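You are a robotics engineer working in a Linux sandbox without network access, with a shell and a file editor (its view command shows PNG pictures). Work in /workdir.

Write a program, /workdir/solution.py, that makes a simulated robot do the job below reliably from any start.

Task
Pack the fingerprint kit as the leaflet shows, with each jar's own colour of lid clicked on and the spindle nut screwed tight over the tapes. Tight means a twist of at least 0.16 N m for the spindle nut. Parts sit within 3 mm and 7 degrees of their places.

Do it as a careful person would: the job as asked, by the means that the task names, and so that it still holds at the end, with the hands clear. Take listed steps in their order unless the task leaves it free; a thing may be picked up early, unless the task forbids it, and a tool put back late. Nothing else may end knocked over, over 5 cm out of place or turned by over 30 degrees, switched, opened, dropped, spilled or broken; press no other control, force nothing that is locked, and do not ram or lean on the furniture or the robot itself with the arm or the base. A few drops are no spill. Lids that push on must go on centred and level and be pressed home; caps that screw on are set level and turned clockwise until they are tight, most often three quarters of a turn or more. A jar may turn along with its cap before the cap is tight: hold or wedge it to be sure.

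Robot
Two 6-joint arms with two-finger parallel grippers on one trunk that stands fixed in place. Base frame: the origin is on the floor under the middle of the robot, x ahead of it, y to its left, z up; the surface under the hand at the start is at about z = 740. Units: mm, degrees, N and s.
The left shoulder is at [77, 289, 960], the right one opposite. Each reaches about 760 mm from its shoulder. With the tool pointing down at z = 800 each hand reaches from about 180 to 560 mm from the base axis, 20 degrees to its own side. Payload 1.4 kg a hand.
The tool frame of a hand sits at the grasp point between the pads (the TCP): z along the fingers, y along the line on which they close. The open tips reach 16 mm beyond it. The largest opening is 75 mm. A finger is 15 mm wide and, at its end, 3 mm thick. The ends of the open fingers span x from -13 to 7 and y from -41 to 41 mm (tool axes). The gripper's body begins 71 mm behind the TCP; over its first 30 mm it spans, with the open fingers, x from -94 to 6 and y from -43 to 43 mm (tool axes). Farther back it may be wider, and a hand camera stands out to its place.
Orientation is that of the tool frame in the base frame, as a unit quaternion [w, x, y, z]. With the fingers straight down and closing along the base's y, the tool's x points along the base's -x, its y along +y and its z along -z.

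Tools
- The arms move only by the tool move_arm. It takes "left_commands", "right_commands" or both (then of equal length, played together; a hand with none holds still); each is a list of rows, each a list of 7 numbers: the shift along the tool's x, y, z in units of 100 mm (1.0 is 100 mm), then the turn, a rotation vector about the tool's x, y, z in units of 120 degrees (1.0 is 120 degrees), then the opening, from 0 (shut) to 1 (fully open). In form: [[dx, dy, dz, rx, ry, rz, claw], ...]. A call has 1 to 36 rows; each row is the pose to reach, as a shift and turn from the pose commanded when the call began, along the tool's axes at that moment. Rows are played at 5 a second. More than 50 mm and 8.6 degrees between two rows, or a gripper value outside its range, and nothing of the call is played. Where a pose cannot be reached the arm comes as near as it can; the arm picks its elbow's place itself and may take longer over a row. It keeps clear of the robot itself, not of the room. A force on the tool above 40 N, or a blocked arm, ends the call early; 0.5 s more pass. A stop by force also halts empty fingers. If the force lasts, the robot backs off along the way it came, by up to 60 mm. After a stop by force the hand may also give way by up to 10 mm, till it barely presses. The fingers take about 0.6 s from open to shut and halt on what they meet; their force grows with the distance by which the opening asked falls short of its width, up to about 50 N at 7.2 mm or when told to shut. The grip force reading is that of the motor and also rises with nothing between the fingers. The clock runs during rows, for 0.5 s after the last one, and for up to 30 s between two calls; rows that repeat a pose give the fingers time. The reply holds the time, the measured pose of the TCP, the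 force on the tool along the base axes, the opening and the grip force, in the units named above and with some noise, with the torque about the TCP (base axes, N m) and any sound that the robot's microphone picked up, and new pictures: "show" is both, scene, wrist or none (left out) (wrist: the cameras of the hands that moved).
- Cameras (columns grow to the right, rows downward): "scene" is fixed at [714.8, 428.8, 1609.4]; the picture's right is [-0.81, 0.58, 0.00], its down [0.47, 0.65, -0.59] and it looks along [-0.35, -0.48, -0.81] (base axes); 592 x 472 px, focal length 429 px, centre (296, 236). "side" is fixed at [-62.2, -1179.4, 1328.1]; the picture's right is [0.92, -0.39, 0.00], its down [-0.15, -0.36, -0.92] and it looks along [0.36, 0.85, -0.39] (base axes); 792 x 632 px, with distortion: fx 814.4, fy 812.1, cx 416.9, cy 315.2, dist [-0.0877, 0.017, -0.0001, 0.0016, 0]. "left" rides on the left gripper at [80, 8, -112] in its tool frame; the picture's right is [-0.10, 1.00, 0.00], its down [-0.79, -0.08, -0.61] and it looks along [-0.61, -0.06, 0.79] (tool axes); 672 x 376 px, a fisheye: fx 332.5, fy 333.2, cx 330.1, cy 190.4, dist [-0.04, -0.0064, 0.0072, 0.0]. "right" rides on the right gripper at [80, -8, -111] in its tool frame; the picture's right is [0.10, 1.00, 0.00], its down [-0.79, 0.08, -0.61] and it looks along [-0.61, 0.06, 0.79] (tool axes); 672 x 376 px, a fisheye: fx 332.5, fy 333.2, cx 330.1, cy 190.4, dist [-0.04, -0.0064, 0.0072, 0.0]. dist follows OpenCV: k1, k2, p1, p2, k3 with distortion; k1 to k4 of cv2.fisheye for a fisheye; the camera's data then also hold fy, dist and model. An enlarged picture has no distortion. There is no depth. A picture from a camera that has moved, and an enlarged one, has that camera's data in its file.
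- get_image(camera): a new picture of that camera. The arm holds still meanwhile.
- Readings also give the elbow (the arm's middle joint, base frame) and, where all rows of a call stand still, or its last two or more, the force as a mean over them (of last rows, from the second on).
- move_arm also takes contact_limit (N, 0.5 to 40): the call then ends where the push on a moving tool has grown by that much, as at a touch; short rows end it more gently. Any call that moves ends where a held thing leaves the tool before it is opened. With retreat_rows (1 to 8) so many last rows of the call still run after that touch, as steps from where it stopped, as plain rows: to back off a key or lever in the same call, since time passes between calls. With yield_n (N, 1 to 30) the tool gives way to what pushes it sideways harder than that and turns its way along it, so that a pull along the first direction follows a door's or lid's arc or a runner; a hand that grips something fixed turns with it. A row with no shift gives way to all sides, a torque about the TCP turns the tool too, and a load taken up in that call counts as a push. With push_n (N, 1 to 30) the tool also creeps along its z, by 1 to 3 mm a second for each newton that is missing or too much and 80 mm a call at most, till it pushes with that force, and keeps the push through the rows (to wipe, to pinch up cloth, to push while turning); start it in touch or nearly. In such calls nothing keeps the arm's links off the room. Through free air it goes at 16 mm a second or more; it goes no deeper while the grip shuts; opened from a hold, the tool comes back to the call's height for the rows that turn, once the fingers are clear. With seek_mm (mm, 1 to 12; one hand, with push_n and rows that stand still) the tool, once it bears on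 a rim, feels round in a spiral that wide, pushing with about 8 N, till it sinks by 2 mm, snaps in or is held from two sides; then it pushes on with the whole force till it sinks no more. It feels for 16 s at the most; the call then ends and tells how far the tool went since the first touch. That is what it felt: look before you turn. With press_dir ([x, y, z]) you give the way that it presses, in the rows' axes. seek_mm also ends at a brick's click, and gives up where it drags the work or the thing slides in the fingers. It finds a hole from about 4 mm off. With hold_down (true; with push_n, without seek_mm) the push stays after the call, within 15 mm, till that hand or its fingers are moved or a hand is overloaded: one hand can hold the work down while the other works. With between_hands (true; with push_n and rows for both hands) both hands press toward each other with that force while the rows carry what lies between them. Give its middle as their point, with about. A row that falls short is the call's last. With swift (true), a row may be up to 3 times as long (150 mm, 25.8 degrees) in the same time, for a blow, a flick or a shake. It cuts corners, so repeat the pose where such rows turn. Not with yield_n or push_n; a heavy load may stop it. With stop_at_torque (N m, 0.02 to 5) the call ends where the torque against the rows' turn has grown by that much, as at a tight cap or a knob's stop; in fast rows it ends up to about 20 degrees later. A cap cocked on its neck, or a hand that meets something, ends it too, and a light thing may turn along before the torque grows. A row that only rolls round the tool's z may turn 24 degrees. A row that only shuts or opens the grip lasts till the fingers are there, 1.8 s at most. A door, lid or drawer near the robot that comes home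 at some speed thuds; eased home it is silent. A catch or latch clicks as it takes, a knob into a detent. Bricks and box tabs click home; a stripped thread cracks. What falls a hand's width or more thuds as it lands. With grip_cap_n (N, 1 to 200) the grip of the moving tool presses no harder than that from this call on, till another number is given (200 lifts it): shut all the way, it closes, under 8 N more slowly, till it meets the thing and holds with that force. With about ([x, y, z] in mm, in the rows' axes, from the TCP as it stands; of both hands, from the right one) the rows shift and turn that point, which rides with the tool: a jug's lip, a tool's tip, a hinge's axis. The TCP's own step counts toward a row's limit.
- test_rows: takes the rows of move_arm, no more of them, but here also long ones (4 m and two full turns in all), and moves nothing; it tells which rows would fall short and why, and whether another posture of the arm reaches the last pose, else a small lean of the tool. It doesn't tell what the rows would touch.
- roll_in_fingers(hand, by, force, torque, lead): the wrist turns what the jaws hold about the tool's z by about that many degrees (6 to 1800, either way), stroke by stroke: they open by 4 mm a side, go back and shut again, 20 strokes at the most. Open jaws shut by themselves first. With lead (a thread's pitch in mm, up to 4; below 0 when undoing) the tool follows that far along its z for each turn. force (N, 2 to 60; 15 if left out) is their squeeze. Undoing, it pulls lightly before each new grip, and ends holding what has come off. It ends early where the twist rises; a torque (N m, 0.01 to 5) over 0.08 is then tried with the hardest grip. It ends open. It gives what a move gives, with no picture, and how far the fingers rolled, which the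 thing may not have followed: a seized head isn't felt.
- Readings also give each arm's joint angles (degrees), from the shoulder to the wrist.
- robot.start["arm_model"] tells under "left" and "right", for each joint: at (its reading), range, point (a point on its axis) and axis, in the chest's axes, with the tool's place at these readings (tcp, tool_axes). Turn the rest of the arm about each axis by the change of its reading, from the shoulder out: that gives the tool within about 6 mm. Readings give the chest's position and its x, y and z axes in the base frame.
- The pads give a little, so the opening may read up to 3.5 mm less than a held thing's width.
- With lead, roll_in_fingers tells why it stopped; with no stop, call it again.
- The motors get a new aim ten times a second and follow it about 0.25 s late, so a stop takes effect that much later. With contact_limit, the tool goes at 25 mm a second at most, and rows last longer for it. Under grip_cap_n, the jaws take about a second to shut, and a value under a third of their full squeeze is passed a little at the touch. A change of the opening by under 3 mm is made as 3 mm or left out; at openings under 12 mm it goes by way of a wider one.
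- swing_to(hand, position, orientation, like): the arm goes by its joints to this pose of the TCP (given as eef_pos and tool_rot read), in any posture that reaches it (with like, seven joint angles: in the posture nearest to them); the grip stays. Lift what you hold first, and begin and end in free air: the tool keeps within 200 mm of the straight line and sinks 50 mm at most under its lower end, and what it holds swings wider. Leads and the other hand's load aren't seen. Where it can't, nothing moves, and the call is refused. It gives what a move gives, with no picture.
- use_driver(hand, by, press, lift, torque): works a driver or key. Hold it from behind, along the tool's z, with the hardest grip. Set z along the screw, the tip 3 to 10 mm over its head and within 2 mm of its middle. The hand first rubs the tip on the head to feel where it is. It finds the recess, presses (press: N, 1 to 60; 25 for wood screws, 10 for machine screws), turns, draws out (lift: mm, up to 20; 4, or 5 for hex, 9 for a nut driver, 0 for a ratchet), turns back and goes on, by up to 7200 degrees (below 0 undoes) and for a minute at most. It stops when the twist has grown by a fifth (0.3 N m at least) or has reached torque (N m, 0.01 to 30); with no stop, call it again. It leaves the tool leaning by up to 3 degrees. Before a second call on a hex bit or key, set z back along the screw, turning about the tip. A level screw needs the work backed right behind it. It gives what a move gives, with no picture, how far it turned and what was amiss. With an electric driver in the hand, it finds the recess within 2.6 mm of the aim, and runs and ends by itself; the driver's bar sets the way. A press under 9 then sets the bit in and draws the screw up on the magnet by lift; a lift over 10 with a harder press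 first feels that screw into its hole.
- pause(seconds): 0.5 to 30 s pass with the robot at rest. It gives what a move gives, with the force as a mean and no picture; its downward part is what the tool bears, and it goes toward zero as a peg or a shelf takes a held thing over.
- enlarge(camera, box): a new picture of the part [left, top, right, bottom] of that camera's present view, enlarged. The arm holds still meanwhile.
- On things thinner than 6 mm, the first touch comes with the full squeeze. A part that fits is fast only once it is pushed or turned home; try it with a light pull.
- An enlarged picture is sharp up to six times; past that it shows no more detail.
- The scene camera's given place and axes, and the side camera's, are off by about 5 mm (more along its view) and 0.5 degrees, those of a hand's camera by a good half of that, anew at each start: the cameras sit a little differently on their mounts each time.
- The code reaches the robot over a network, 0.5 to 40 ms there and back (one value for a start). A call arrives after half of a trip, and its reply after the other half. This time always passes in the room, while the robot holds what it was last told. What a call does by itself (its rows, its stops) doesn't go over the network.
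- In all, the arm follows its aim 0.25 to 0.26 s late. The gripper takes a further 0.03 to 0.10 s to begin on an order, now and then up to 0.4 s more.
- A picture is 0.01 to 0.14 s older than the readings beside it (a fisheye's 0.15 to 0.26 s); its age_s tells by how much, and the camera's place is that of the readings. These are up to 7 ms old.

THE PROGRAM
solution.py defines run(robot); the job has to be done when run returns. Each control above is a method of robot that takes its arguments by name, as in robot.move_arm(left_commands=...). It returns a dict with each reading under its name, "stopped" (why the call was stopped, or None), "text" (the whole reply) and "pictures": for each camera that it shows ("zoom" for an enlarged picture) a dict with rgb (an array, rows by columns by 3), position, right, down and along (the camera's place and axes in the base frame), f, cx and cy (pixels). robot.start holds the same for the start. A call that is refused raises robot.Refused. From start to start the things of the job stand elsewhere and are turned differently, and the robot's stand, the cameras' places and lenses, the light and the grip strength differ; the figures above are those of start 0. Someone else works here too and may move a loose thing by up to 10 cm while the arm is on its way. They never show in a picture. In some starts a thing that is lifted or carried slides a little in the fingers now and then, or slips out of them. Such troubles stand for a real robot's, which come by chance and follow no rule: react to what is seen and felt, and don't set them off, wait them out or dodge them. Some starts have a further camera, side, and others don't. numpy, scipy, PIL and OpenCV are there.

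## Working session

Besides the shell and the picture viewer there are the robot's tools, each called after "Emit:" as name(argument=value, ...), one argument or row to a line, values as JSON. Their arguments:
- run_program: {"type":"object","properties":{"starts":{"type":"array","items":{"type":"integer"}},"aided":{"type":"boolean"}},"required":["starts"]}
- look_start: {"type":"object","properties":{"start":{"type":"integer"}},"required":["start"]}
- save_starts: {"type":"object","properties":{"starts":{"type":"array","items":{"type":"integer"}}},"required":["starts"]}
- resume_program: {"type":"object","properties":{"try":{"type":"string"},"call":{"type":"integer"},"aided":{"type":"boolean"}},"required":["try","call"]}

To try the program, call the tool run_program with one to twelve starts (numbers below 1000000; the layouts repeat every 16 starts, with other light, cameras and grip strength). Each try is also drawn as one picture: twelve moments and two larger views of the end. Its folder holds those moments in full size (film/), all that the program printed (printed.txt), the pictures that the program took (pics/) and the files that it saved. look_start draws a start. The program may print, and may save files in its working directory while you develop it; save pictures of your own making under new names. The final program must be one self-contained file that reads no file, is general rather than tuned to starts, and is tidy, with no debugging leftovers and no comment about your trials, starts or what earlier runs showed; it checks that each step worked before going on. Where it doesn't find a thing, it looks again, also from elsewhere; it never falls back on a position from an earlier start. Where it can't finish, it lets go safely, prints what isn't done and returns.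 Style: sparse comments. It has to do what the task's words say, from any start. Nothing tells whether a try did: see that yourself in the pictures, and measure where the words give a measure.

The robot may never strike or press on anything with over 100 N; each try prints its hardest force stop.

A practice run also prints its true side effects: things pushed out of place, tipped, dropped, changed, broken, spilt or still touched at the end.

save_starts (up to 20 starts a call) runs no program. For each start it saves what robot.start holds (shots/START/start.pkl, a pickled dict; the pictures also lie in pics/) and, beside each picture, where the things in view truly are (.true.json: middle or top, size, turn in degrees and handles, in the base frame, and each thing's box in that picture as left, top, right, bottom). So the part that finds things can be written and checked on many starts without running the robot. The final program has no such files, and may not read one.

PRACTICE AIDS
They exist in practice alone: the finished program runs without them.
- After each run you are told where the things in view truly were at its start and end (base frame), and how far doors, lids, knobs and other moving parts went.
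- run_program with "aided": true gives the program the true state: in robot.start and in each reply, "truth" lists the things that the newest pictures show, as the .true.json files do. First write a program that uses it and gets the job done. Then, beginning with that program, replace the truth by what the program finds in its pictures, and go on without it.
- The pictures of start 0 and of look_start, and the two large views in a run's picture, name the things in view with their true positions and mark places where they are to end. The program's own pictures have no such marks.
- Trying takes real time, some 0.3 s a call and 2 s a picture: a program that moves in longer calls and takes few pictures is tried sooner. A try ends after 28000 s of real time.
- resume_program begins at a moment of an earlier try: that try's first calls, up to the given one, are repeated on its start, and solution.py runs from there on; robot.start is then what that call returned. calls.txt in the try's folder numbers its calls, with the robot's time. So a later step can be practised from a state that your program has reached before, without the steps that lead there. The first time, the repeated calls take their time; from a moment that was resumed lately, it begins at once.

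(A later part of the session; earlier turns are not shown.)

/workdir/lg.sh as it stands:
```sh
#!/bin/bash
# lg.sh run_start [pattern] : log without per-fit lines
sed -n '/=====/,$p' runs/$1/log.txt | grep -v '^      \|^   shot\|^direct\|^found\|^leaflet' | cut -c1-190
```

Emit:
run_program(
  starts=[112,113,114,115,116,117,118,119],
)

```text
start 112: the program ran to its end; ended at 1121 s after 615 calls; force stops 0; side effects: none; picture: runs/032_start112/film.png
truly, at the start (base frame, mm): kit caddy middle [383.0, -36.0, 788.0], turned 5.0 degrees; powder jar middle [244.0, 143.0, 763.0], turned -52.0 degrees; powder jar middle [378.0, 354.0, 763.0], turned -165.0 degrees; powder jar middle [554.0, 276.0, 763.0], turned 99.0 degrees; powder brush middle [454.0, 245.0, 813.0], turned -94.0 degrees; powder brush middle [447.0, 141.0, 813.0], turned -94.0 degrees; magnetic wand middle [451.0, 193.0, 797.0], turned -94.0 degrees; card pack middle [407.0, -379.0, 781.0], turned -120.0 degrees; card pack middle [383.0, -421.0, 781.0], turned -120.0 degrees; ink box middle [431.0, -337.0, 781.0], turned -120.0 degrees; ultraviolet torch middle [553.0, -347.0, 783.0], turned 137.0 degrees; brass loupe middle [547.0, -223.0, 762.0], turned -136.0 degrees; lifting tape roll middle [271.0, -316.0, 752.0], turned 0.0 degrees; lifting tape roll middle [232.0, -424.0, 752.0], turned -110.0 degrees; jar lid middle [370.0, 265.0, 747.0], turned 87.0 degrees; jar lid middle [360.0, 162.0, 747.0], turned -32.0 degrees
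truly, at the end (base frame, mm): kit caddy middle [383.0, -36.0, 788.0], turned 5.0 degrees; powder jar middle [262.0, -88.0, 775.0], turned -126.0 degrees; powder jar middle [327.0, -81.0, 775.0], turned 49.0 degrees; powder jar middle [392.0, -76.0, 775.0], turned 73.0 degrees; powder brush middle [239.0, -7.0, 819.0], turned -134.0 degrees; powder brush middle [282.0, -3.0, 819.0], turned -77.0 degrees; magnetic wand middle [322.0, 2.0, 803.0], turned -119.0 degrees; card pack middle [452.0, -70.0, 785.0], turned 6.0 degrees; card pack middle [489.0, -65.0, 785.0], turned -174.0 degrees; ink box middle [528.0, -62.0, 785.0], turned -174.0 degrees; ultraviolet torch middle [374.0, 6.0, 795.0], turned -86.0 degrees; brass loupe middle [431.0, 10.0, 774.0], turned -143.0 degrees; lifting tape roll middle [503.0, 17.0, 786.0], turned 108.0 degrees; lifting tape roll middle [502.0, 16.0, 810.0], turned 45.0 degrees; jar lid middle [262.0, -88.0, 796.0], turned -21.0 degrees; jar lid middle [327.0, -81.0, 796.0], turned -40.0 degrees
red jar: it is not where it was seen
The kit is packed.

start 113: the program ran to its end; ended at 1162 s after 676 calls; force stops 0; side effects: none; picture: runs/032_start113/film.png
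truly, at the start (base frame, mm): kit caddy middle [486.0, 30.0, 788.0], turned -174.0 degrees; powder jar middle [376.0, 467.0, 763.0], turned 107.0 degrees; powder jar middle [467.0, 210.0, 763.0], turned 123.0 degrees; powder jar middle [324.0, 242.0, 763.0], turned -171.0 degrees; powder brush middle [546.0, 406.0, 813.0], turned -94.0 degrees; powder brush middle [539.0, 302.0, 813.0], turned -94.0 degrees; magnetic wand middle [542.0, 354.0, 797.0], turned -94.0 degrees; card pack middle [633.0, -242.0, 781.0], turned -86.0 degrees; card pack middle [636.0, -290.0, 781.0], turned -86.0 degrees; ink box middle [630.0, -194.0, 781.0], turned -86.0 degrees; ultraviolet torch middle [445.0, -322.0, 783.0], turned 72.0 degrees; brass loupe middle [473.0, -153.0, 762.0], turned -148.0 degrees; lifting tape roll middle [517.0, -280.0, 752.0], turned 11.0 degrees; lifting tape roll middle [295.0, -235.0, 752.0], turned 72.0 degrees; jar lid middle [700.0, 295.0, 747.0], turned 161.0 degrees; jar lid middle [405.0, 326.0, 747.0], turned 49.0 degrees
truly, at the end (base frame, mm): kit caddy middle [485.0, 31.0, 788.0], turned -174.0 degrees; powder jar middle [606.0, 83.0, 775.0], turned 47.0 degrees; powder jar middle [541.0, 76.0, 775.0], turned 8.0 degrees; powder jar middle [476.0, 71.0, 775.0], turned 91.0 degrees; powder brush middle [586.0, -1.0, 819.0], turned -136.0 degrees; powder brush middle [628.0, 2.0, 819.0], turned -119.0 degrees; magnetic wand middle [545.0, -6.0, 803.0], turned -130.0 degrees; card pack middle [415.0, 65.0, 785.0], turned 7.0 degrees; card pack middle [377.0, 61.0, 785.0], turned 7.0 degrees; ink box middle [339.0, 57.0, 785.0], turned 6.0 degrees; ultraviolet torch middle [494.0, -11.0, 795.0], turned -175.0 degrees; brass loupe middle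 [436.0, -16.0, 774.0], turned -167.0 degrees; lifting tape roll middle [364.0, -21.0, 810.0], turned -13.0 degrees; lifting tape roll middle [364.0, -20.0, 786.0], turned 48.0 degrees; jar lid middle [606.0, 83.0, 796.0], turned 131.0 degrees; jar lid middle [541.0, 76.0, 796.0], turned 13.0 degrees
lower tape: it is not where it was seen
upper tape: it is not where it was seen
loupe: the caddy is not where it was seen
The kit is packed.

start 114: the program ran to its end; ended at 1820 s after 1110 calls; force stops 1, the hardest at 40 N; side effects: none; picture: runs/032_start114/film.png
truly, at the start (base frame, mm): kit caddy middle [481.0, -86.0, 788.0], turned -87.0 degrees; powder jar middle [310.0, -34.0, 763.0], turned -91.0 degrees; powder jar middle [380.0, 157.0, 763.0], turned 69.0 degrees; powder jar middle [332.0, 50.0, 763.0], turned -22.0 degrees; powder brush middle [573.0, 254.0, 813.0], turned -109.0 degrees; powder brush middle [538.0, 156.0, 813.0], turned -109.0 degrees; magnetic wand middle [556.0, 205.0, 797.0], turned -109.0 degrees; card pack middle [551.0, -418.0, 781.0], turned -88.0 degrees; card pack middle [553.0, -466.0, 781.0], turned -88.0 degrees; ink box middle [550.0, -370.0, 781.0], turned -88.0 degrees; ultraviolet torch middle [547.0, -546.0, 783.0], turned -129.0 degrees; brass loupe middle [322.0, -279.0, 762.0], turned -85.0 degrees; lifting tape roll middle [661.0, -351.0, 752.0], turned 177.0 degrees; lifting tape roll middle [452.0, -401.0, 752.0], turned 12.0 degrees; jar lid middle [629.0, 52.0, 747.0], turned -69.0 degrees; jar lid middle [295.0, 241.0, 747.0], turned -149.0 degrees
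truly, at the end (base frame, mm): kit caddy middle [481.0, -86.0, 788.0], turned -87.0 degrees; powder jar middle [435.0, 37.0, 775.0], turned -4.0 degrees; powder jar middle [438.0, -28.0, 775.0], turned 151.0 degrees; powder jar middle [441.0, -93.0, 775.0], turned -44.0 degrees; powder brush middle [518.0, 13.0, 819.0], turned -166.0 degrees; powder brush middle [516.0, 56.0, 819.0], turned -128.0 degrees; magnetic wand middle [520.0, -28.0, 803.0], turned -89.0 degrees; card pack middle [445.0, -154.0, 785.0], turned -86.0 degrees; card pack middle [465.0, -181.0, 802.0], turned -87.0 degrees; ink box middle [449.0, -230.0, 785.0], turned -86.0 degrees; ultraviolet torch middle [523.0, -80.0, 795.0], turned -76.0 degrees; brass loupe middle [527.0, -137.0, 774.0], turned 9.0 degrees; lifting tape roll middle [529.0, -209.0, 810.0], turned -175.0 degrees; lifting tape roll middle [528.0, -209.0, 786.0], turned 34.0 degrees; jar lid middle [435.0, 37.0, 796.0], turned -78.0 degrees; jar lid middle [438.0, -28.0, 796.0], turned -170.0 degrees
white cards: it does not sit right
black cards: it does not sit right
black cards: it does not sit right
black cards: its place is out of reach
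black cards: its place is out of reach
black cards: its place is out of reach
black cards: it does not sit right
black cards: it is not where it was seen
ink box: it does not sit right
Not done: black cards

start 115: the program ran to its end; ended at 2349 s after 1237 calls; force stops 0; side effects: none; picture: runs/032_start115/film.png
truly, at the start (base frame, mm): kit caddy middle [361.0, -88.0, 788.0], turned -88.0 degrees; powder jar middle [317.0, 145.0, 763.0], turned 95.0 degrees; powder jar middle [225.0, 144.0, 763.0], turned 168.0 degrees; powder jar middle [329.0, 274.0, 763.0], turned 127.0 degrees; powder brush middle [460.0, 253.0, 813.0], turned -92.0 degrees; powder brush middle [457.0, 149.0, 813.0], turned -92.0 degrees; magnetic wand middle [458.0, 201.0, 797.0], turned -92.0 degrees; card pack middle [348.0, -355.0, 781.0], turned -96.0 degrees; card pack middle [343.0, -403.0, 781.0], turned -96.0 degrees; ink box middle [353.0, -307.0, 781.0], turned -96.0 degrees; ultraviolet torch middle [470.0, -303.0, 783.0], turned -88.0 degrees; brass loupe middle [196.0, -23.0, 762.0], turned 154.0 degrees; lifting tape roll middle [522.0, -390.0, 752.0], turned -91.0 degrees; lifting tape roll middle [312.0, -502.0, 752.0], turned -42.0 degrees; jar lid middle [533.0, 164.0, 747.0], turned 110.0 degrees; jar lid middle [471.0, 365.0, 747.0], turned 15.0 degrees
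truly, at the end (base frame, mm): kit caddy middle [362.0, -88.0, 788.0], turned -88.0 degrees; powder jar middle [316.0, 36.0, 775.0], turned 81.0 degrees; powder jar middle [318.0, -29.0, 775.0], turned -177.0 degrees; powder jar middle [321.0, -95.0, 775.0], turned 148.0 degrees; powder brush middle [399.0, 13.0, 819.0], turned -125.0 degrees; powder brush middle [397.0, 55.0, 819.0], turned -107.0 degrees; magnetic wand middle [521.0, -76.0, 747.0], turned 157.0 degrees; card pack middle [324.0, -155.0, 785.0], turned -87.0 degrees; card pack middle [325.0, -193.0, 785.0], turned -87.0 degrees; ink box middle [327.0, -232.0, 785.0], turned -88.0 degrees; ultraviolet torch middle [403.0, -81.0, 795.0], turned -124.0 degrees; brass loupe middle [196.0, -23.0, 762.0], turned 154.0 degrees; lifting tape roll middle [406.0, -211.0, 810.0], turned 3.0 degrees; lifting tape roll middle [407.0, -211.0, 786.0], turned 14.0 degrees; jar lid middle [316.0, 36.0, 796.0], turned -20.0 degrees; jar lid middle [318.0, -29.0, 796.0], turned -24.0 degrees
torch: the way there is blocked
torch: the way there is blocked
loupe: it is not where it was seen
loupe: it is not where it was seen
loupe: it is not where it was seen
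loupe: it is not where it was seen
loupe: it is not where it was seen
loupe: it is not where it was seen
loupe: it is not where it was seen
loupe: it is not where it was seen
wand: it did not stay in its place
wand: it is not where it was seen
wand: it is not where it was seen
wand: it is not where it was seen
wand: it is not where it was seen
wand: it is not where it was seen
wand: it is not where it was seen
wand: it is not where it was seen
Not done: loupe, wand

start 116: the program ran to its end; ended at 1379 s after 790 calls; force stops 1, the hardest at 50 N; side effects: none; picture: runs/032_start116/film.png
truly, at the start (base frame, mm): kit caddy middle [445.0, -44.0, 788.0], turned 98.0 degrees; powder jar middle [249.0, -54.0, 763.0], turned -11.0 degrees; powder jar middle [338.0, 281.0, 763.0], turned -1.0 degrees; powder jar middle [375.0, 360.0, 763.0], turned 139.0 degrees; powder brush middle [488.0, 291.0, 813.0], turned -97.0 degrees; powder brush middle [474.0, 188.0, 813.0], turned -97.0 degrees; magnetic wand middle [481.0, 240.0, 797.0], turned -97.0 degrees; card pack middle [474.0, -322.0, 781.0], turned -79.0 degrees; card pack middle [483.0, -369.0, 781.0], turned -79.0 degrees; ink box middle [465.0, -274.0, 781.0], turned -79.0 degrees; ultraviolet torch middle [321.0, -390.0, 783.0], turned 47.0 degrees; brass loupe middle [257.0, -428.0, 762.0], turned -51.0 degrees; lifting tape roll middle [274.0, -233.0, 752.0], turned 83.0 degrees; lifting tape roll middle [440.0, -457.0, 752.0], turned -123.0 degrees; jar lid middle [281.0, 24.0, 747.0], turned 48.0 degrees; jar lid middle [622.0, 404.0, 747.0], turned 101.0 degrees
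truly, at the end (base frame, mm): kit caddy middle [446.0, -44.0, 788.0], turned 97.0 degrees; powder jar middle [501.0, -162.0, 775.0], turned 41.0 degrees; powder jar middle [494.0, -99.0, 775.0], turned -42.0 degrees; powder jar middle [486.0, -33.0, 775.0], turned -28.0 degrees; powder brush middle [422.0, -188.0, 819.0], turned -150.0 degrees; powder brush middle [417.0, -147.0, 819.0], turned -131.0 degrees; magnetic wand middle [411.0, -105.0, 803.0], turned -169.0 degrees; card pack middle [477.0, 27.0, 785.0], turned -83.0 degrees; card pack middle [474.0, 65.0, 785.0], turned -83.0 degrees; ink box middle [469.0, 102.0, 785.0], turned -84.0 degrees; ultraviolet torch middle [405.0, -53.0, 795.0], turned 114.0 degrees; brass loupe middle [397.0, 4.0, 774.0], turned 103.0 degrees; lifting tape roll middle [392.0, 75.0, 810.0], turned 78.0 degrees; lifting tape roll middle [392.0, 74.0, 786.0], turned -67.0 degrees; jar lid middle [501.0, -162.0, 796.0], turned 7.0 degrees; jar lid middle [494.0, -99.0, 796.0], turned 48.0 degrees
black jar: it is not where it was seen
torch: it does not sit right
loupe: its place is out of reach
loupe: its place is out of reach
The kit is packed.

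start 117: the program ran to its end; ended at 3266 s after 1717 calls; force stops 2, the hardest at 58 N; side effects: none; picture: runs/032_start117/film.png
truly, at the start (base frame, mm): kit caddy middle [553.0, 1.0, 788.0], turned 90.0 degrees; powder jar middle [371.0, 307.0, 763.0], turned -6.0 degrees; powder jar middle [336.0, 464.0, 763.0], turned 40.0 degrees; powder jar middle [699.0, 342.0, 763.0], turned 39.0 degrees; powder brush middle [507.0, 330.0, 813.0], turned -121.0 degrees; powder brush middle [453.0, 242.0, 813.0], turned -121.0 degrees; magnetic wand middle [480.0, 286.0, 797.0], turned -121.0 degrees; card pack middle [523.0, -340.0, 781.0], turned -83.0 degrees; card pack middle [529.0, -387.0, 781.0], turned -83.0 degrees; ink box middle [517.0, -292.0, 781.0], turned -83.0 degrees; ultraviolet torch middle [598.0, -213.0, 783.0], turned 41.0 degrees; brass loupe middle [388.0, -370.0, 762.0], turned -27.0 degrees; lifting tape roll middle [351.0, -44.0, 752.0], turned -6.0 degrees; lifting tape roll middle [417.0, -258.0, 752.0], turned 94.0 degrees; jar lid middle [610.0, 356.0, 747.0], turned -153.0 degrees; jar lid middle [308.0, 236.0, 747.0], turned 135.0 degrees
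truly, at the end (base frame, mm): kit caddy middle [553.0, 1.0, 788.0], turned 90.0 degrees; powder jar middle [593.0, -124.0, 775.0], turned -47.0 degrees; powder jar middle [593.0, -59.0, 775.0], turned -20.0 degrees; powder jar middle [594.0, 6.0, 775.0], turned 8.0 degrees; powder brush middle [507.0, 330.0, 813.0], turned -121.0 degrees; powder brush middle [446.0, 244.0, 813.0], turned -121.0 degrees; magnetic wand middle [510.0, -55.0, 803.0], turned -135.0 degrees; card pack middle [523.0, -339.0, 781.0], turned -83.0 degrees; card pack middle [593.0, 105.0, 785.0], turned -89.0 degrees; ink box middle [593.0, 143.0, 785.0], turned 90.0 degrees; ultraviolet torch middle [511.0, -4.0, 795.0], turned 63.0 degrees; brass loupe middle [511.0, 53.0, 774.0], turned 57.0 degrees; lifting tape roll middle [512.0, 126.0, 786.0], turned 18.0 degrees; lifting tape roll middle [513.0, 127.0, 810.0], turned 124.0 degrees; jar lid middle [593.0, -124.0, 796.0], turned -165.0 degrees; jar lid middle [593.0, -59.0, 796.0], turned 99.0 degrees
red lid: the arm was stopped on its way
red lid: the arm was stopped on its way
white cards: it is not where it was seen
white cards: it is not where it was seen
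white cards: it is not where it was seen
white cards: it is not where it was seen
white cards: it is not where it was seen
white cards: it is not where it was seen
white cards: it is not where it was seen
white cards: it is not where it was seen
outer brush: it is not where it was seen
outer brush: it is not where it was seen
outer brush: it is not where it was seen
outer brush: it is not where it was seen
outer brush: it is not where it was seen
outer brush: it is not where it was seen
outer brush: it is not where it was seen
outer brush: it is not where it was seen
inner brush: it is not where it was seen
inner brush: it is not where it was seen
inner brush: it is not where it was seen
inner brush: it is not where it was seen
inner brush: it is not where it was seen
inner brush: it is not where it was seen
inner brush: it is not where it was seen
inner brush: it is not where it was seen
Not done: white cards, outer brush, inner brush

start 118: the program ran to its end; ended at 286 s after 340 calls; force stops 0; side effects: none; picture: runs/032_start118/film.png
truly, at the start (base frame, mm): kit caddy middle [379.0, -19.0, 788.0], turned -86.0 degrees; powder jar middle [192.0, 162.0, 763.0], turned 1.0 degrees; powder jar middle [284.0, 269.0, 763.0], turned 175.0 degrees; powder jar middle [394.0, 439.0, 763.0], turned 25.0 degrees; powder brush middle [376.0, 334.0, 813.0], turned -94.0 degrees; powder brush middle [369.0, 230.0, 813.0], turned -94.0 degrees; magnetic wand middle [372.0, 282.0, 797.0], turned -94.0 degrees; card pack middle [467.0, -299.0, 781.0], turned -120.0 degrees; card pack middle [443.0, -341.0, 781.0], turned -120.0 degrees; ink box middle [492.0, -258.0, 781.0], turned -120.0 degrees; ultraviolet torch middle [306.0, -456.0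, 783.0], turned 93.0 degrees; brass loupe middle [524.0, -111.0, 762.0], turned 70.0 degrees; lifting tape roll middle [229.0, -155.0, 752.0], turned -93.0 degrees; lifting tape roll middle [203.0, -259.0, 752.0], turned 31.0 degrees; jar lid middle [204.0, 299.0, 747.0], turned 15.0 degrees; jar lid middle [534.0, 183.0, 747.0], turned -10.0 degrees
truly, at the end (base frame, mm): kit caddy middle [379.0, -19.0, 788.0], turned -86.0 degrees; powder jar middle [192.0, 162.0, 763.0], turned 1.0 degrees; powder jar middle [284.0, 269.0, 763.0], turned 175.0 degrees; powder jar middle [394.0, 439.0, 763.0], turned 25.0 degrees; powder brush middle [376.0, 334.0, 813.0], turned -94.0 degrees; powder brush middle [369.0, 230.0, 813.0], turned -94.0 degrees; magnetic wand middle [372.0, 282.0, 797.0], turned -94.0 degrees; card pack middle [467.0, -299.0, 781.0], turned -120.0 degrees; card pack middle [443.0, -341.0, 781.0], turned -120.0 degrees; ink box middle [492.0, -258.0, 781.0], turned -120.0 degrees; ultraviolet torch middle [306.0, -456.0, 783.0], turned 93.0 degrees; brass loupe middle [524.0, -111.0, 762.0], turned 70.0 degrees; lifting tape roll middle [229.0, -155.0, 752.0], turned -93.0 degrees; lifting tape roll middle [203.0, -259.0, 752.0], turned 31.0 degrees; jar lid middle [204.0, 299.0, 747.0], turned 15.0 degrees; jar lid middle [534.0, 183.0, 747.0], turned -10.0 degrees
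 can; nothing moved
loupe: row 1 steps farther than a row can; nothing moved
loupe: row 1 steps farther than a row can; nothing moved
loupe: row 1 steps farther than a row can; nothing moved
loupe: row 1 steps farther than a row can; nothing moved
outer brush: row 1 steps farther than a row can; nothing moved
outer brush: row 1 steps farther than a row can; nothing moved
outer brush: row 1 steps farther than a row can; nothing moved
outer brush: row 1 steps farther than a row can; nothing moved
outer brush: row 1 steps farther than a row can; nothing moved
outer brush: row 1 steps farther than a row can; nothing moved
outer brush: row 1 steps farther than a row can; nothing moved
outer brush: row 1 steps farther than a row can; nothing moved
outer brush: row 1 steps farther than a row can; nothing moved
outer brush: row 1 steps farther than a row can; nothing moved
outer brush: row 1 steps farther than a row can; nothing moved
inner brush: row 1 steps farther than a row can; nothing moved
inner brush: row 1 steps farther than a row can; nothing moved
inner brush: row 1 steps farther than a row can; nothing moved
inner brush: row 1 steps farther than a row can; nothing moved
inner brush: row 1 steps farther than a row can; nothing moved
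inner brush: row 1 steps farther than a row can; nothing moved
inner brush: row 1 steps farther than a row can; nothing moved
inner brush: row 1 steps farther than a row can; nothing moved
inner brush: row 1 steps farther than a row can; nothing moved
inner brush: row 1 steps farther than a row can; nothing moved
inner brush: row 1 steps farther than a row can; nothing moved
wand: row 1 steps farther than a row can; nothing moved
wand: row 1 steps farther than a row can; nothing moved
wand: row 1 steps farther than a row can; nothing moved
wand: row 1 steps farther than a row can; nothing moved
wand: row 1 steps farther than a row can; nothing moved
wand: row 1 steps farther than a row can; nothing moved
wand: row 1 steps farther than a row can; nothing moved
wand: row 1 steps farther than a row can; nothing moved
wand: row 1 steps farther than a row can; nothing moved
wand: row 1 steps farther than a row can; nothing moved
wand: row 1 steps farther than a row can; nothing moved
left hand: row 1 steps farther than a row can; nothing moved
Not done: black jar, white jar, red jar, black lid, white lid, red lid, white cards, black cards, ink box, lower tape, upper tape, spindle nut, torch, loupe, outer brush, inner brush, wand

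start 119: the program ran to its end; ended at 987 s after 587 calls; force stops 0; side effects: none; picture: runs/032_start119/film.png
truly, at the start (base frame, mm): kit caddy middle [375.0, -84.0, 788.0], turned 97.0 degrees; powder jar middle [631.0, 214.0, 763.0], turned 151.0 degrees; powder jar middle [571.0, 30.0, 763.0], turned 86.0 degrees; powder jar middle [357.0, 137.0, 763.0], turned 109.0 degrees; powder brush middle [446.0, 255.0, 813.0], turned -87.0 degrees; powder brush middle [452.0, 151.0, 813.0], turned -87.0 degrees; magnetic wand middle [449.0, 203.0, 797.0], turned -87.0 degrees; card pack middle [487.0, -380.0, 781.0], turned -110.0 degrees; card pack middle [471.0, -425.0, 781.0], turned -110.0 degrees; ink box middle [503.0, -334.0, 781.0], turned -110.0 degrees; ultraviolet torch middle [608.0, -523.0, 783.0], turned 38.0 degrees; brass loupe middle [430.0, -515.0, 762.0], turned 173.0 degrees; lifting tape roll middle [353.0, -359.0, 752.0], turned -94.0 degrees; lifting tape roll middle [255.0, -321.0, 752.0], turned 133.0 degrees; jar lid middle [252.0, 152.0, 747.0], turned -136.0 degrees; jar lid middle [312.0, 370.0, 747.0], turned 52.0 degrees
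truly, at the end (base frame, mm): kit caddy middle [375.0, -84.0, 788.0], turned 97.0 degrees; powder jar middle [430.0, -204.0, 775.0], turned 110.0 degrees; powder jar middle [423.0, -140.0, 775.0], turned 63.0 degrees; powder jar middle [415.0, -75.0, 775.0], turned -4.0 degrees; powder brush middle [349.0, -229.0, 819.0], turned -146.0 degrees; powder brush middle [345.0, -186.0, 819.0], turned -122.0 degrees; magnetic wand middle [339.0, -145.0, 803.0], turned -152.0 degrees; card pack middle [407.0, -14.0, 785.0], turned -83.0 degrees; card pack middle [403.0, 24.0, 785.0], turned -83.0 degrees; ink box middle [397.0, 61.0, 785.0], turned -84.0 degrees; ultraviolet torch middle [335.0, -94.0, 795.0], turned 93.0 degrees; brass loupe middle [327.0, -37.0, 774.0], turned -73.0 degrees; lifting tape roll middle [321.0, 34.0, 786.0], turned 16.0 degrees; lifting tape roll middle [321.0, 34.0, 810.0], turned -162.0 degrees; jar lid middle [430.0, -204.0, 796.0], turned -108.0 degrees; jar lid middle [423.0, -140.0, 796.0], turned -31.0 degrees
The kit is packed.
```

```bash
cd /workdir
cat runs/032_start118/log.txt | head -30; head -20 runs/032_start118/calls.txt; head -5 runs/032_start118/printed.txt
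```

```text
===== black jar 0.53
      scene caddy NO share 0.31 n 147 of 377 sur 2.00 [35.23 11.98 13.75 -0.22 -0.48  1.36]
      side caddy NO share 0.30 n 209 of 687 sur 1.08 [-13.51  -3.27   1.73   0.19   0.1    1.46]
      scene caddy NO share 0.27 n 125 of 376 sur 2.57 [42.97 -0.02 -1.92  0.54 -0.79  1.34]
      scene caddy NO share 0.24 n 108 of 377 sur 2.54 [45.56 -1.23 -4.6   0.36 -0.34  1.13]
      side caddy NO share 0.29 n 199 of 682 sur 1.03 [-13.01  -2.77   1.29   0.2    0.11   1.38]
      side caddy NO share 0.32 n 222 of 687 sur 1.05 [-13.15  -2.93   1.12   0.22   0.1    1.36]
      scene caddy ok share 0.84 n 228 of 329 sur 1.54 [25.27  6.37 -9.8  -0.3  -0.46  0.7 ]
      side caddy ok share 0.87 n 600 of 691 sur 1.02 [13.41  3.18  1.43 -0.15 -0.1   1.4 ]
      scene caddy ok share 0.95 n 260 of 328 sur 1.45 [ 25.     6.48 -10.44  -0.24  -0.45   0.78]
      scene caddy ok share 0.95 n 260 of 329 sur 1.44 [ 24.92   6.56 -10.49  -0.24  -0.42   0.82]
      side caddy ok share 0.96 n 655 of 686 sur 0.95 [12.76  2.74  1.04 -0.14 -0.09  1.37]
      side caddy ok share 0.96 n 660 of 691 sur 0.98 [12.92  2.89  0.89 -0.17 -0.09  1.37]
      scene caddy NO share 0.11 n 78 of 679 sur 1.06 [  9.2  -16.04   3.86  -0.23   0.03  -1.57]
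      side caddy NO share 0.11 n 78 of 677 sur 2.68 [  7.76 -48.82  -3.19  -0.61   0.14  -4.2 ]
      scene caddy NO share 0.18 n 31 of 48 sur 2.70 [-29.97 -19.99  15.45  -0.39   0.8    8.4 ]
      side caddy NO share 0.14 n 63 of 300 sur 2.89 [  2.58 -51.04  -3.2   -0.6    0.24  -6.42]
      scene caddy NO share 0.13 n 90 of 678 sur 1.75 [-10.47  27.38   1.1    0.35   0.11   5.41]
      side caddy NO share 0.12 n 80 of 681 sur 1.33 [-0.99 16.04  0.76  0.23 -0.05  5.23]
      scene caddy NO share 0.25 n 44 of 123 sur 2.81 [-32.8   48.46  -1.96   0.68   0.53   1.02]
      side caddy NO share 0.14 n 57 of 324 sur 1.67 [-8.8  30.92  2.18  0.31  0.26 -0.83]
      scene caddy NO share 0.19 n 56 of 281 sur 2.60 [-30.82  32.64 -26.87   0.65   0.84   1.67]
      side caddy NO share 0.16 n 112 of 687 sur 1.51 [-5.33 29.71  2.24  0.43  0.12 -2.19]
      scene caddy NO share 0.17 n 46 of 263 sur 0.89 [ 3.4   4.38 -3.68 -0.    0.22  2.76]
      scene caddy NO share 0.15 n 44 of 281 sur 4.61 [-12.91  59.23 -50.47   1.35   1.29  -0.11]
      side caddy NO share 0.16 n 98 of 572 sur 2.54 [18.49  9.74  7.55 -0.16 -0.46 10.75]
      side caddy NO share 0.17 n 114 of 687 sur 2.31 [19.44  7.1   9.68  0.28 -0.38  9.98]
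      scene caddy NO share 0.27 n 79 of 210 sur 4.51 [-16.88 -81.53   8.59  -0.98   1.03  -1.13]
      side caddy NO share 0.17 n 115 of 690 sur 1.76 [ 12.09 -22.24   6.83  -0.37   0.05   6.15]
      scene caddy ok share 0.96 n 262 of 189 sur 6.20 [-66.41 -29.16 -12.2   -0.24  -0.3   21.87]
1 0.8 s swing_to
2 1.6 s swing_to
3 4.3 s move_arm
4 6.9 s move_arm
5 6.9 s get_image
6 7.0 s get_image
7 7.0 s enlarge
8 7.1 s enlarge
9 7.1 s enlarge
10 7.2 s enlarge
11 29.8 s move_arm
12 29.9 s get_image
13 32.5 s move_arm
14 32.6 s get_image
15 35.4 s move_arm
16 35.4 s get_image
17 39.1 s move_arm
18 39.1 s get_image
19 45.5 s move_arm
20 45.5 s get_image
black jar: it is not where it was seen
black jar: row 1 steps farther than a row can; nothing moved
black jar: row 1 steps farther than a row can; nothing moved
black jar: row 1 steps farther than a row can; nothing moved
black jar: row 1 steps farther than a row can; nothing moved
```

```bash
cd /workdir && ./lg.sh 032_start114 | sed -n '/===== white cards/,/===== lower tape/p' | grep -v 'lower \|travel' | head -120
```

```text
===== white cards 51.56
plan white cards 2.34 right Grip(width=16, tips=42, heading=90) pitch 10.00 heading 2.37 site None q [-14.38  56.18  58.53  48.75  86.32 -19.08]
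  off [-0.13 -0.56 -0.95 -0.4   0.06 -0.11]
  gripped 15.60
  in hand [ 0.36  0.32 -0.04  0.92 -0.47 -0.44] 15.60
  bring 1 0.87 3.85 [21.84 33.28 98.94 31.54 92.89 14.76]
  align [-4.12 -1.22 51.37] 0.59 +- [0.19 0.2  0.18 0.35 0.08 0.35] force [-5.7 -2.9 -1.7]
  align [-1.51 -0.53 35.21] 0.46 +- [0.17 0.18 0.18 0.31 0.07 0.3 ] force [-0.4  0.5  1.7]
  entered [-0.59  3.58 15.94] 14 force [-1.2 -0.6  6.7]
  align [-0.34  3.4  16.63] 0.67 +- [0.16 0.31 0.18 0.38 0.08 0.28] force [-1.2 -0.6  6.7]
  down [-2.   16.33  1.28] force [-3.5 -1.6  7.9]
  seated True False [-0.68 15.29 -0.75] 4.58 caddy [480.04 -84.62 774.02]
FAILURE white cards it does not sit right
plan white cards 0.37 right Grip(width=16, tips=42, heading=90) pitch -10.00 heading 2.97 site None q [18.42 51.99 68.33 58.75 87.25 12.65]
  colour 0.62
  off [-0.33  0.25  1.96 -0.05  0.13  0.25]
  gripped 15.60
  in hand [-0.4  24.98 16.19 30.69  0.41 -1.09] 15.60
  bring 1 1.73 4.49 [ 22.75  28.2  110.81  15.43  95.37  14.35]
  align [-0.55 -2.38 49.62] 0.77 +- [0.1  0.3  0.23 0.53 0.08 0.22] force [ 0.  -0.7  1.8]
  align [ 0.11 -0.86 32.69] 0.42 +- [0.07 0.25 0.17 0.4  0.07 0.13] force [-1.2 -2.5  2.7]
  entered [ 0.44 -0.08 14.02] 14 force [-0.2  0.7  2.8]
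  align [ 0.08  0.43 13.8 ] 0.39 +- [0.08 0.29 0.15 0.34 0.06 0.13] force [-0.2  0.7  2.8]
  down [ 0.32  0.22 -0.69] force [-0.5 -0.8  6. ]
  seated True False [ 0.57  0.31 -1.01] 0.67 caddy [480.23 -84.77 773.95]
===== black cards 70.45
plan black cards 2.98 right Grip(width=16, tips=42, heading=90) pitch 15.00 heading 1.39 site None q [-20.04  55.88  59.26  44.78  84.01 -23.38]
  off [-0.93  0.   -0.05  0.19 -0.09  0.35]
  gripped 15.60
  in hand [-1.38  2.44  0.87  0.27  1.49  0.38] 15.60
  bring 1 1.24 2.97 [ 15.77  28.1  107.89  22.86  91.2   10.01]
  align [  0.82 -15.93  44.71] 15.88 +- [0.08 0.44 0.41 0.58 0.14 0.15] force [-6.3 -1.3 -1.6]
  align [ 0.93  3.7  42.89] 5.61 +- [0.08 0.69 0.33 1.14 0.14 0.16] force [ 5.2  0.2 -0.9]
  watched [ 0.92  3.68 42.88]
  entered [-1.17  7.12 19.48] 14 force [-3.8 -0.6 19. ]
  align [-1.86  9.07 22.21] 3.04 +- [0.07 0.48 0.22 0.59 0.09 0.12] force [-3.8 -0.6 19. ]
  RIM
  align [ 0.29 -2.82 42.85] 1.49 +- [0.08 0.47 0.26 0.61 0.11 0.13] force [-0.4  0.5 -3.8]
  align [  0.75 -15.3   42.68] 17.01 +- [0.07 0.71 0.28 0.61 0.12 0.16] force [ 0.9 -0.1  2.2]
  watched [  0.75 -15.31  42.68]
  entered [-2.47 13.48 22.94] 14 force [-5.  -1.9 14.4]
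  align [-3.2   4.96 39.32] 9.88 +- [0.06 0.78 0.5  1.87 0.19 0.11] force [-5.  -1.9 14.4]
  watched [-3.2   4.96 39.32]
  RIM
  align [-1.08 -4.12 41.31] 1.09 +- [0.06 0.59 0.37 1.31 0.13 0.09] force [ 3.5  0.5 -3.4]
  watched [-1.08 -4.12 41.31]
  align [ 0.07 -0.08 32.87] 1.01 +- [0.06 0.54 0.31 1.15 0.12 0.09] force [-1.3  1.2  3.3]
  watched [ 0.07 -0.08 32.87]
  entered [ 0.01  0.36 14.36] 14 force [0.  0.6 3.3]
  align [ 0.39 -4.14 15.21] 2.89 +- [0.1  0.84 0.38 1.67 0.21 0.14] force [0.  0.6 3.3]
  watched [ 0.39 -4.14 15.21]
  down [0.72 5.72 7.18] force [-11.8  -0.1  15.9]
  seated True False [-0.63  0.7   6.75] 2.13 caddy [480.27 -84.79 773.95]
FAILURE black cards it does not sit right
plan black cards 0.43 right Grip(width=16, tips=42, heading=90) pitch -0.00 heading 3.22 site None q [15.   42.37 83.38 50.25 88.74  8.82]
  colour 0.44
  colour 0.40
  off [ 0.02  0.16 -0.04 -0.06 -0.09 -0.22]
  gripped 15.60
  in hand [-0.74 -2.73 -2.99  4.31  0.34 -0.96] 15.60
  bring 1 0.48 4.31 [15.74 35.44 95.29 39.22 89.68  8.28]
  align [ 0.74 -1.72 47.04] 2.51 +- [0.1  0.48 0.34 0.84 0.11 0.24] force [4.8 0.2 0.3]
  align [ 0.41 -7.47 39.01] 3.76 +- [0.09 0.22 0.27 0.49 0.13 0.22] force [-6.3 -1.6 -1. ]
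  entered [  1.26 -11.03  15.64] 14 force [-3.9 -1.2  9.4]
  align [ 1.07 -2.84 26.88] 2.66 +- [0.11 0.19 0.34 0.52 0.12 0.21] force [-3.9 -1.2  9.4]
  RIM
  align [ 0.78 -6.58 37.52] 2.02 +- [0.1  0.22 0.31 0.51 0.12 0.25] force [-7.9 -2.3 -0.7]
  align [ 0.99 -5.39 34.36] 1.15 +- [0.1  0.19 0.32 0.44 0.12 0.26] force [ 6.   0.9 -0.6]
  entered [ 3.45 -7.8  18.09] 14 force [-7.1 -0.9  9. ]
  align [ 0.22  2.22 11.24] 11.17 +- [0.32 0.6  1.09 0.72 0.16 0.54] force [-7.1 -0.9  9. ]
  watched [ 0.12  1.4  11.74]
  down [  1.74 -14.71   5.65] force [-9.2 -1.4  6.2]
  seated True False [  0.34 -16.17   4.23] 1.11 caddy [480.38 -84.75 773.95]
FAILURE black cards it does not sit right
plan black cards 0.53 right Grip(width=16, tips=42, heading=90) pitch -0.00 heading 3.01 site None q [15.59 38.57 90.51 46.31 89.18  9.6 ]
  colour 0.52
  colour 0.49
  off [-0.4   0.7   1.18 -0.32 -0.6   0.41]
  gripped 15.60
  in hand [ -0.77  -2.07   9.89 -17.35   0.58  -0.81] 15.60
FAILURE black cards its place is out of reach
FAILURE black cards its place is out of reach
FAILURE black cards its place is out of reach
  bring 1 0.75 90.71 [ 57.73  39.82 100.67  48.44  97.33 -34.99]
plan black cards 1.23 right Grip(width=16, tips=42, heading=90) pitch -0.00 heading 91.33 site None q [ 50.17  21.47 121.72  30.49  88.67 -44.09]
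  off [-0.32 -0.18 -0.55  0.11 -0.05  0.32]
  gripped 15.60
  in hand [-1.08  0.84 -0.01 -0.35  0.47 -0.5 ] 15.60
  bring 1 0.25 3.85 [15.02 41.49 86.25 46.61 88.52  8.12]
  align [ 0.22 -0.21 52.07] 2.20 +- [0.1  0.17 0.31 0.35 0.09 0.2 ] force [1.  0.4 1.5]
  align [ 0.26  1.79 36.5 ] 0.38 +- [0.1  0.16 0.32 0.4  0.1  0.22] force [-1.5  0.   0.6]
  entered [-1.07  0.88 18.9 ] 14 force [ 4.9  0.  16.7]
  align [ 0.71 -1.76 23.97] 1.28 +- [0.11 0.18 0.29 0.38 0.11 0.24] force [ 4.9  0.  16.7]
  RIM
  align [ 0.5   1.13 41.37] 0.33 +- [0.09 0.27 0.26 0.41 0.08 0.17] force [ 5.6  1.2 -1.7]
  align [ 0.62 -0.5  34.82] 0.36 +- [0.08 0.3  0.23 0.4  0.07 0.13] force [ 0.5 -0.1  2.5]
  entered [-0.27  0.58 19.86] 14 force [-0.3 -1.2 16.3]
  align [ 0.69 -2.2  25.86] 0.45 +- [0.09 0.17 0.3  0.36 0.1  0.13] force [-0.3 -1.2 16.3]
  RIM
  align [ 0.27 -2.95 43.39] 1.57 +- [0.08 0.32 0.3  0.55 0.09 0.12] force [ 0.8 -0.7 -3.6]
  align [-0.06 -5.29 38.56] 3.39 +- [0.09 0.18 0.27 0.4  0.09 0.14] force [ 6.1  1.  -1.7]
  entered [-1.58 -0.67 20.66] 14 force [-2.1  0.1 20.6]
  align [ 0.31 -3.51 32.34] 3.84 +- [0.09 0.15 0.28 0.34 0.09 0.15] force [-2.1  0.1 20.6]
  RIM
  align [ 0.65 -0.58 43.65] 0.26 +- [0.08 0.27 0.24 0.36 0.08 0.11] force [-4.5 -0.8  0.6]
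  align [ 0.79 -3.91 35.42] 0.73 +- [0.07 0.15 0.21 0.27 0.07 0.09] force [5.9 1.6 5.9]
  entered [-2.1  -1.96 18.2 ] 14 force [-0.1  0.1 19.4]
  align [ 0.68 -1.61 24.39] 1.33 +- [0.08 0.24 0.97 0.41 0.09 0.14] force [-0.1  0.1 19.4]
  RIM
  align [ 0.48 -3.44 37.5 ] 0.67 +- [0.08 0.28 1.81 0.55 0.1  0.16] force [-7.3 -2.2 -0.3]
  align [ 0.42 -1.7  28.43] 6.30 +- [0.07 0.11 0.94 0.17 0.08 0.12] force [-7.7 -2.3 -0.2]
  entered [-1.06 -4.55 17.42] 14 force [-4.3 -1.  12.4]
  align [ 0.72 -1.63 14.42] 0.46 +- [0.1  0.24 1.03 0.32 0.1  0.11] force [-4.3 -1.  12.4]
  down [ 0.49 -4.18  9.54] force [ 0.2 -1.5 24.6]
  seated False False [ 0.49 -4.18  9.54] 1.11 caddy [480.34 -84.75 773.94]
FAILURE black cards it does not sit right
plan black cards 0.47 right Grip(width=16, tips=42, heading=90) pitch -0.00 heading 3.60 site None q [13.35 41.38 84.22 49.96 85.62  6.65]
FAILURE black cards it is not where it was seen
===== ink box 160.66
plan ink box 1.79 right Grip(width=16, tips=42, heading=90) pitch 10.00 heading 2.07 site None q [ -8.48  53.9   63.18  46.8   88.1  -13.1 ]
```

```bash
cd /workdir && sed -n '/===== white cards/,/===== ink box/p' runs/032_start114/log.txt | grep -v 'lower \|travel\|direct\| jar \| lid \|rack\|torch\|loupe\|tape\|nut\|ink box' | cut -c1-150 | head -110
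```

```text
===== white cards 51.56
plan white cards 2.34 right Grip(width=16, tips=42, heading=90) pitch 10.00 heading 2.37 site None q [-14.38  56.18  58.53  48.75  86.32 -19.08]
      right caddy ok share 0.86 n 245 of 287 sur 3.05 [-1.89 -1.1   1.32 -0.13  0.15  0.06]
      right white cards ok share 0.74 n 66 of 88 sur 2.19 [-0.68  0.12  0.39  0.02  0.18 -0.09]
      right white cards ok share 0.77 n 66 of 88 sur 1.52 [-0.6  -0.81 -0.37  0.03  0.14 -0.3 ]
      right black cards ok share 0.58 n 31 of 53 sur 0.98 [-0.08  0.02  0.08  0.12  0.05 -0.04]
   shot 78 t 309.90
      right caddy ok share 0.87 n 219 of 251 sur 1.24 [ 0.07  0.72 -0.04  0.09 -0.02 -0.04]
      right white cards ok share 0.85 n 74 of 88 sur 2.13 [ 0.16 -0.07 -0.26  0.02  0.07 -0.18]
      right black cards ok share 0.85 n 45 of 53 sur 3.06 [-0.01 -0.07  0.04  0.21  0.08 -0.19]
   shot 79 t 311.90
  off [-0.13 -0.56 -0.95 -0.4   0.06 -0.11]
  gripped 15.60
      right caddy ok share 0.88 n 209 of 236 sur 0.91 [ 0.18  0.5  -0.02  0.1  -0.04 -0.  ]
      right white cards ok share 0.98 n 55 of 56 sur 2.44 [ 0.36 -0.36 -1.15  0.79 -0.47 -0.45]
      right black cards ok share 0.83 n 44 of 53 sur 1.95 [-0.13  0.06  0.14  0.16  0.15 -0.08]
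   shot 80 t 317.90
  in hand [ 0.36  0.32 -0.04  0.92 -0.47 -0.44] 15.60
  bring 1 0.87 3.85 [21.84 33.28 98.94 31.54 92.89 14.76]
      right caddy ok share 0.92 n 437 of 477 sur 2.44 [ 1.18  0.8  -0.05  0.07 -0.09 -0.21]
      right white cards ok share 1.00 n 56 of 56 sur 1.95 [-0.    0.42 -0.12  0.34  0.06 -0.18]
   shot 81 t 323.30
  align [-4.12 -1.22 51.37] 0.59 +- [0.19 0.2  0.18 0.35 0.08 0.35] force [-5.7 -2.9 -1.7]
      right caddy ok share 0.96 n 416 of 427 sur 1.49 [ 0.29  0.02  0.24  0.01 -0.03 -0.01]
      right white cards ok share 0.96 n 54 of 56 sur 0.85 [-0.03 -0.19 -0.   -0.2   0.04  0.08]
   shot 82 t 325.30
  align [-1.51 -0.53 35.21] 0.46 +- [0.17 0.18 0.18 0.31 0.07 0.3 ] force [-0.4  0.5  1.7]
  entered [-0.59  3.58 15.94] 14 force [-1.2 -0.6  6.7]
      right caddy ok share 0.95 n 389 of 406 sur 3.68 [-0.39 -0.68 -0.95 -0.11 -0.01  0.09]
      right white cards ok share 0.82 n 41 of 50 sur 2.54 [ 0.05  0.74 -0.17  0.32  0.01  0.03]
   shot 83 t 329.20
  align [-0.34  3.4  16.63] 0.67 +- [0.16 0.31 0.18 0.38 0.08 0.28] force [-1.2 -0.6  6.7]
  down [-2.   16.33  1.28] force [-3.5 -1.6  7.9]
      right caddy ok share 0.92 n 400 of 453 sur 3.11 [-1.38  0.17  0.63  0.09  0.14  0.15]
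      right white cards ok share 0.70 n 55 of 81 sur 3.11 [-1.34  1.14 -1.88 -1.46  0.3  -0.21]
      right white cards ok share 0.71 n 47 of 81 sur 2.37 [-0.99  4.78  1.64 -1.02 -0.01 -0.04]
   shot 84 t 335.20
  seated True False [-0.68 15.29 -0.75] 4.58 caddy [480.04 -84.62 774.02]
FAILURE white cards it does not sit right
      scene caddy ok share 0.79 n 449 of 566 sur 0.20 [-0.01  0.   -0.    0.   -0.   -0.  ]
      scene caddy ok share 0.79 n 452 of 566 sur 0.10 [-0.39 -0.04  0.01  0.   -0.   -0.03]
   shot 85 t 342.50
      scene caddy ok share 0.79 n 448 of 566 sur 0.19 [-0.01  0.   -0.    0.   -0.   -0.  ]
   shot 86 t 342.50
      side caddy ok share 0.83 n 463 of 561 sur 0.24 [ 0.   -0.   -0.01  0.    0.   -0.  ]
   shot 87 t 342.50
      scene caddy ok share 0.86 n 487 of 566 sur 0.29 [-0.01  0.   -0.    0.   -0.   -0.  ]
   shot 88 t 342.50
      scene caddy ok share 0.86 n 484 of 566 sur 0.42 [-0.01  0.   -0.01  0.   -0.   -0.  ]
   shot 89 t 342.50
      side caddy ok share 0.88 n 447 of 507 sur 0.44 [-0.    0.01  0.   -0.   -0.   -0.  ]
   shot 90 t 342.50
      side caddy ok share 0.87 n 486 of 561 sur 0.31 [ 0.01  0.   -0.01  0.    0.   -0.  ]
   shot 91 t 342.50
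      left caddy ok share 0.89 n 305 of 352 sur 1.92 [ 0.31  1.57  1.69  0.24 -0.06  0.04]
      left white cards NO share 0.38 n 8 of 19 sur 1.89 [ 0.   -0.37 -1.1   0.65  0.02 -0.01]
      left outer brush ok share 0.50 n 21 of 40 sur 2.27 [ 0.24 -0.41 -0.32  0.   -0.04 -0.01]
   shot 92 t 346.70
      left caddy ok share 0.78 n 313 of 398 sur 3.06 [-1.76  1.21 -0.43 -0.03  0.07  0.3 ]
      left white cards NO share 0.22 n 11 of 48 sur 1.46 [-0.01  0.45  0.75 -0.34 -0.03 -0.  ]
      left black cards ok share 0.68 n 34 of 49 sur 0.97 [-0.05  0.01  0.2  -0.13  0.05  0.01]
      left outer brush ok share 0.60 n 90 of 151 sur 0.51 [-0.03  0.04  0.11 -0.   -0.01  0.  ]
      left wand ok share 0.67 n 47 of 70 sur 1.89 [ 0.05  0.1   0.33  0.09 -0.03 -0.  ]
   shot 93 t 349.70
      left caddy ok share 0.87 n 397 of 455 sur 1.92 [-0.79  0.56  0.01  0.11  0.14 -0.03]
      left white cards NO share 0.16 n 6 of 38 sur 0.72 [-0.01 -0.17 -0.41  0.16  0.02 -0.01]
      left black cards ok share 0.67 n 31 of 46 sur 1.31 [ 0.05 -0.36  0.04 -0.01  0.01  0.04]
      left outer brush ok share 0.77 n 116 of 151 sur 1.06 [-0.11  0.09  0.2   0.02 -0.01  0.01]
      left inner brush ok share 0.63 n 94 of 149 sur 0.94 [-0.11  0.13  0.05  0.04  0.02  0.01]
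      left wand ok share 0.73 n 64 of 88 sur 1.32 [ 0.09 -0.07  0.14 -0.02 -0.05 -0.  ]
   shot 94 t 352.90
      left caddy ok share 0.75 n 156 of 189 sur 2.46 [-0.67 -1.67 -0.55 -0.2   0.13 -0.07]
      left outer brush ok share 0.57 n 85 of 148 sur 0.89 [ 0.14 -0.07  0.02  0.03 -0.01 -0.04]
   shot 95 t 357.40
      left caddy NO share 1.00 n 19 of 18 sur 2.49 [-1.73 -0.39 -1.56 -0.1   0.22  0.04]
      left outer brush ok share 0.54 n 80 of 149 sur 2.38 [-0.99  1.72 -0.85  0.18  0.15  0.1 ]
      left wand ok share 0.75 n 65 of 87 sur 1.05 [-0.07 -0.07  0.01 -0.07 -0.04  0.05]
   shot 96 t 364.00
      left caddy ok share 0.90 n 119 of 129 sur 2.25 [-1.37  1.08 -1.29  0.05  0.15  0.09]
      left outer brush ok share 0.45 n 66 of 147 sur 0.39 [ 0.07  0.02 -0.01  0.   -0.02 -0.01]
      left inner brush ok share 0.57 n 65 of 115 sur 0.93 [ 0.23 -0.01  0.05  0.05 -0.06 -0.03]
      left wand ok share 0.71 n 61 of 86 sur 0.47 [-0.01 -0.07 -0.02 -0.03  0.03 -0.01]
   shot 97 t 367.40
      left caddy NO share 1.00 n 13 of 14 sur 1.74 [ 1.07 -0.75  1.43 -0.02 -0.15 -0.06]
      left outer brush ok share 0.50 n 26 of 53 sur 2.18 [-0.23 -1.47  1.08 -0.2   0.02 -0.04]
      left inner brush ok share 0.47 n 45 of 95 sur 1.05 [-0.15  0.07 -0.04 -0.04  0.09  0.03]
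      left wand ok share 0.70 n 52 of 74 sur 1.84 [-0.27 -0.06  0.01 -0.02  0.07 -0.  ]
   shot 98 t 371.30
      left caddy ok share 0.83 n 95 of 108 sur 2.58 [-1.57  3.21 -0.38  0.17  0.11  0.21]
      left outer brush ok share 0.53 n 80 of 151 sur 0.48 [-0.01  0.04 -0.06 -0.02  0.02  0.02]
      left inner brush ok share 0.67 n 101 of 151 sur 1.05 [-0.11 -0.11 -0.23 -0.07  0.04  0.02]
      left wand ok share 0.49 n 43 of 88 sur 0.75 [ 0.11  0.05  0.05  0.04 -0.04 -0.01]
   shot 99 t 375.50
      right caddy ok share 0.83 n 228 of 285 sur 2.02 [-0.63  0.95  1.52  0.24  0.    0.12]
      right white cards NO share 0.24 n 8 of 34 sur 4.21 [ 0.01 -0.26 -2.35  1.83  0.04 -0.04]
   shot 100 t 380.90
      right caddy ok share 0.87 n 419 of 482 sur 1.92 [ 1.14 -0.33 -0.54 -0.08 -0.05 -0.18]
      right white cards NO share 0.80 n 16 of 22 sur 1.70 [ 0.3   0.19  0.15  0.03 -0.23 -0.01]
      right black cards NO share 0.83 n 19 of 23 sur 2.00 [ 0.17 -0.58 -0.18 -0.04 -0.02  0.06]
      right outer brush ok share 1.00 n 30 of 30 sur 1.22 [-0.19  0.05  0.12  0.02  0.02  0.01]
      right wand NO share 0.92 n 11 of 12 sur 0.08 [ 0.01 -0.01 -0.   -0.   -0.   -0.  ]
   shot 101 t 383.90
      right caddy ok share 0.90 n 189 of 201 sur 3.54 [-2.61 -0.48 -0.27 -0.07  0.21  0.25]
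      right inner brush ok share 0.71 n 90 of 126 sur 0.76 [ 0.12 -0.02 -0.11 -0.    0.02 -0.02]
      right wand NO share 0.39 n 15 of 38 sur 1.76 [ 0.04 -0.03  0.04  0.04  0.07 -0.03]
   shot 102 t 387.00
      right caddy ok share 0.91 n 220 of 241 sur 1.79 [-0.85 -0.35 -0.52 -0.08  0.03  0.16]
      right outer brush ok share 0.80 n 121 of 151 sur 1.32 [ 0.02  0.   -0.24 -0.01  0.02 -0.  ]
      right inner brush ok share 0.87 n 72 of 83 sur 1.45 [-0.15  0.07  0.06  0.01  0.01  0.02]
      right wand NO share 0.41 n 12 of 29 sur 1.26 [-0.19  0.06 -0.02  0.03  0.12  0.01]
```

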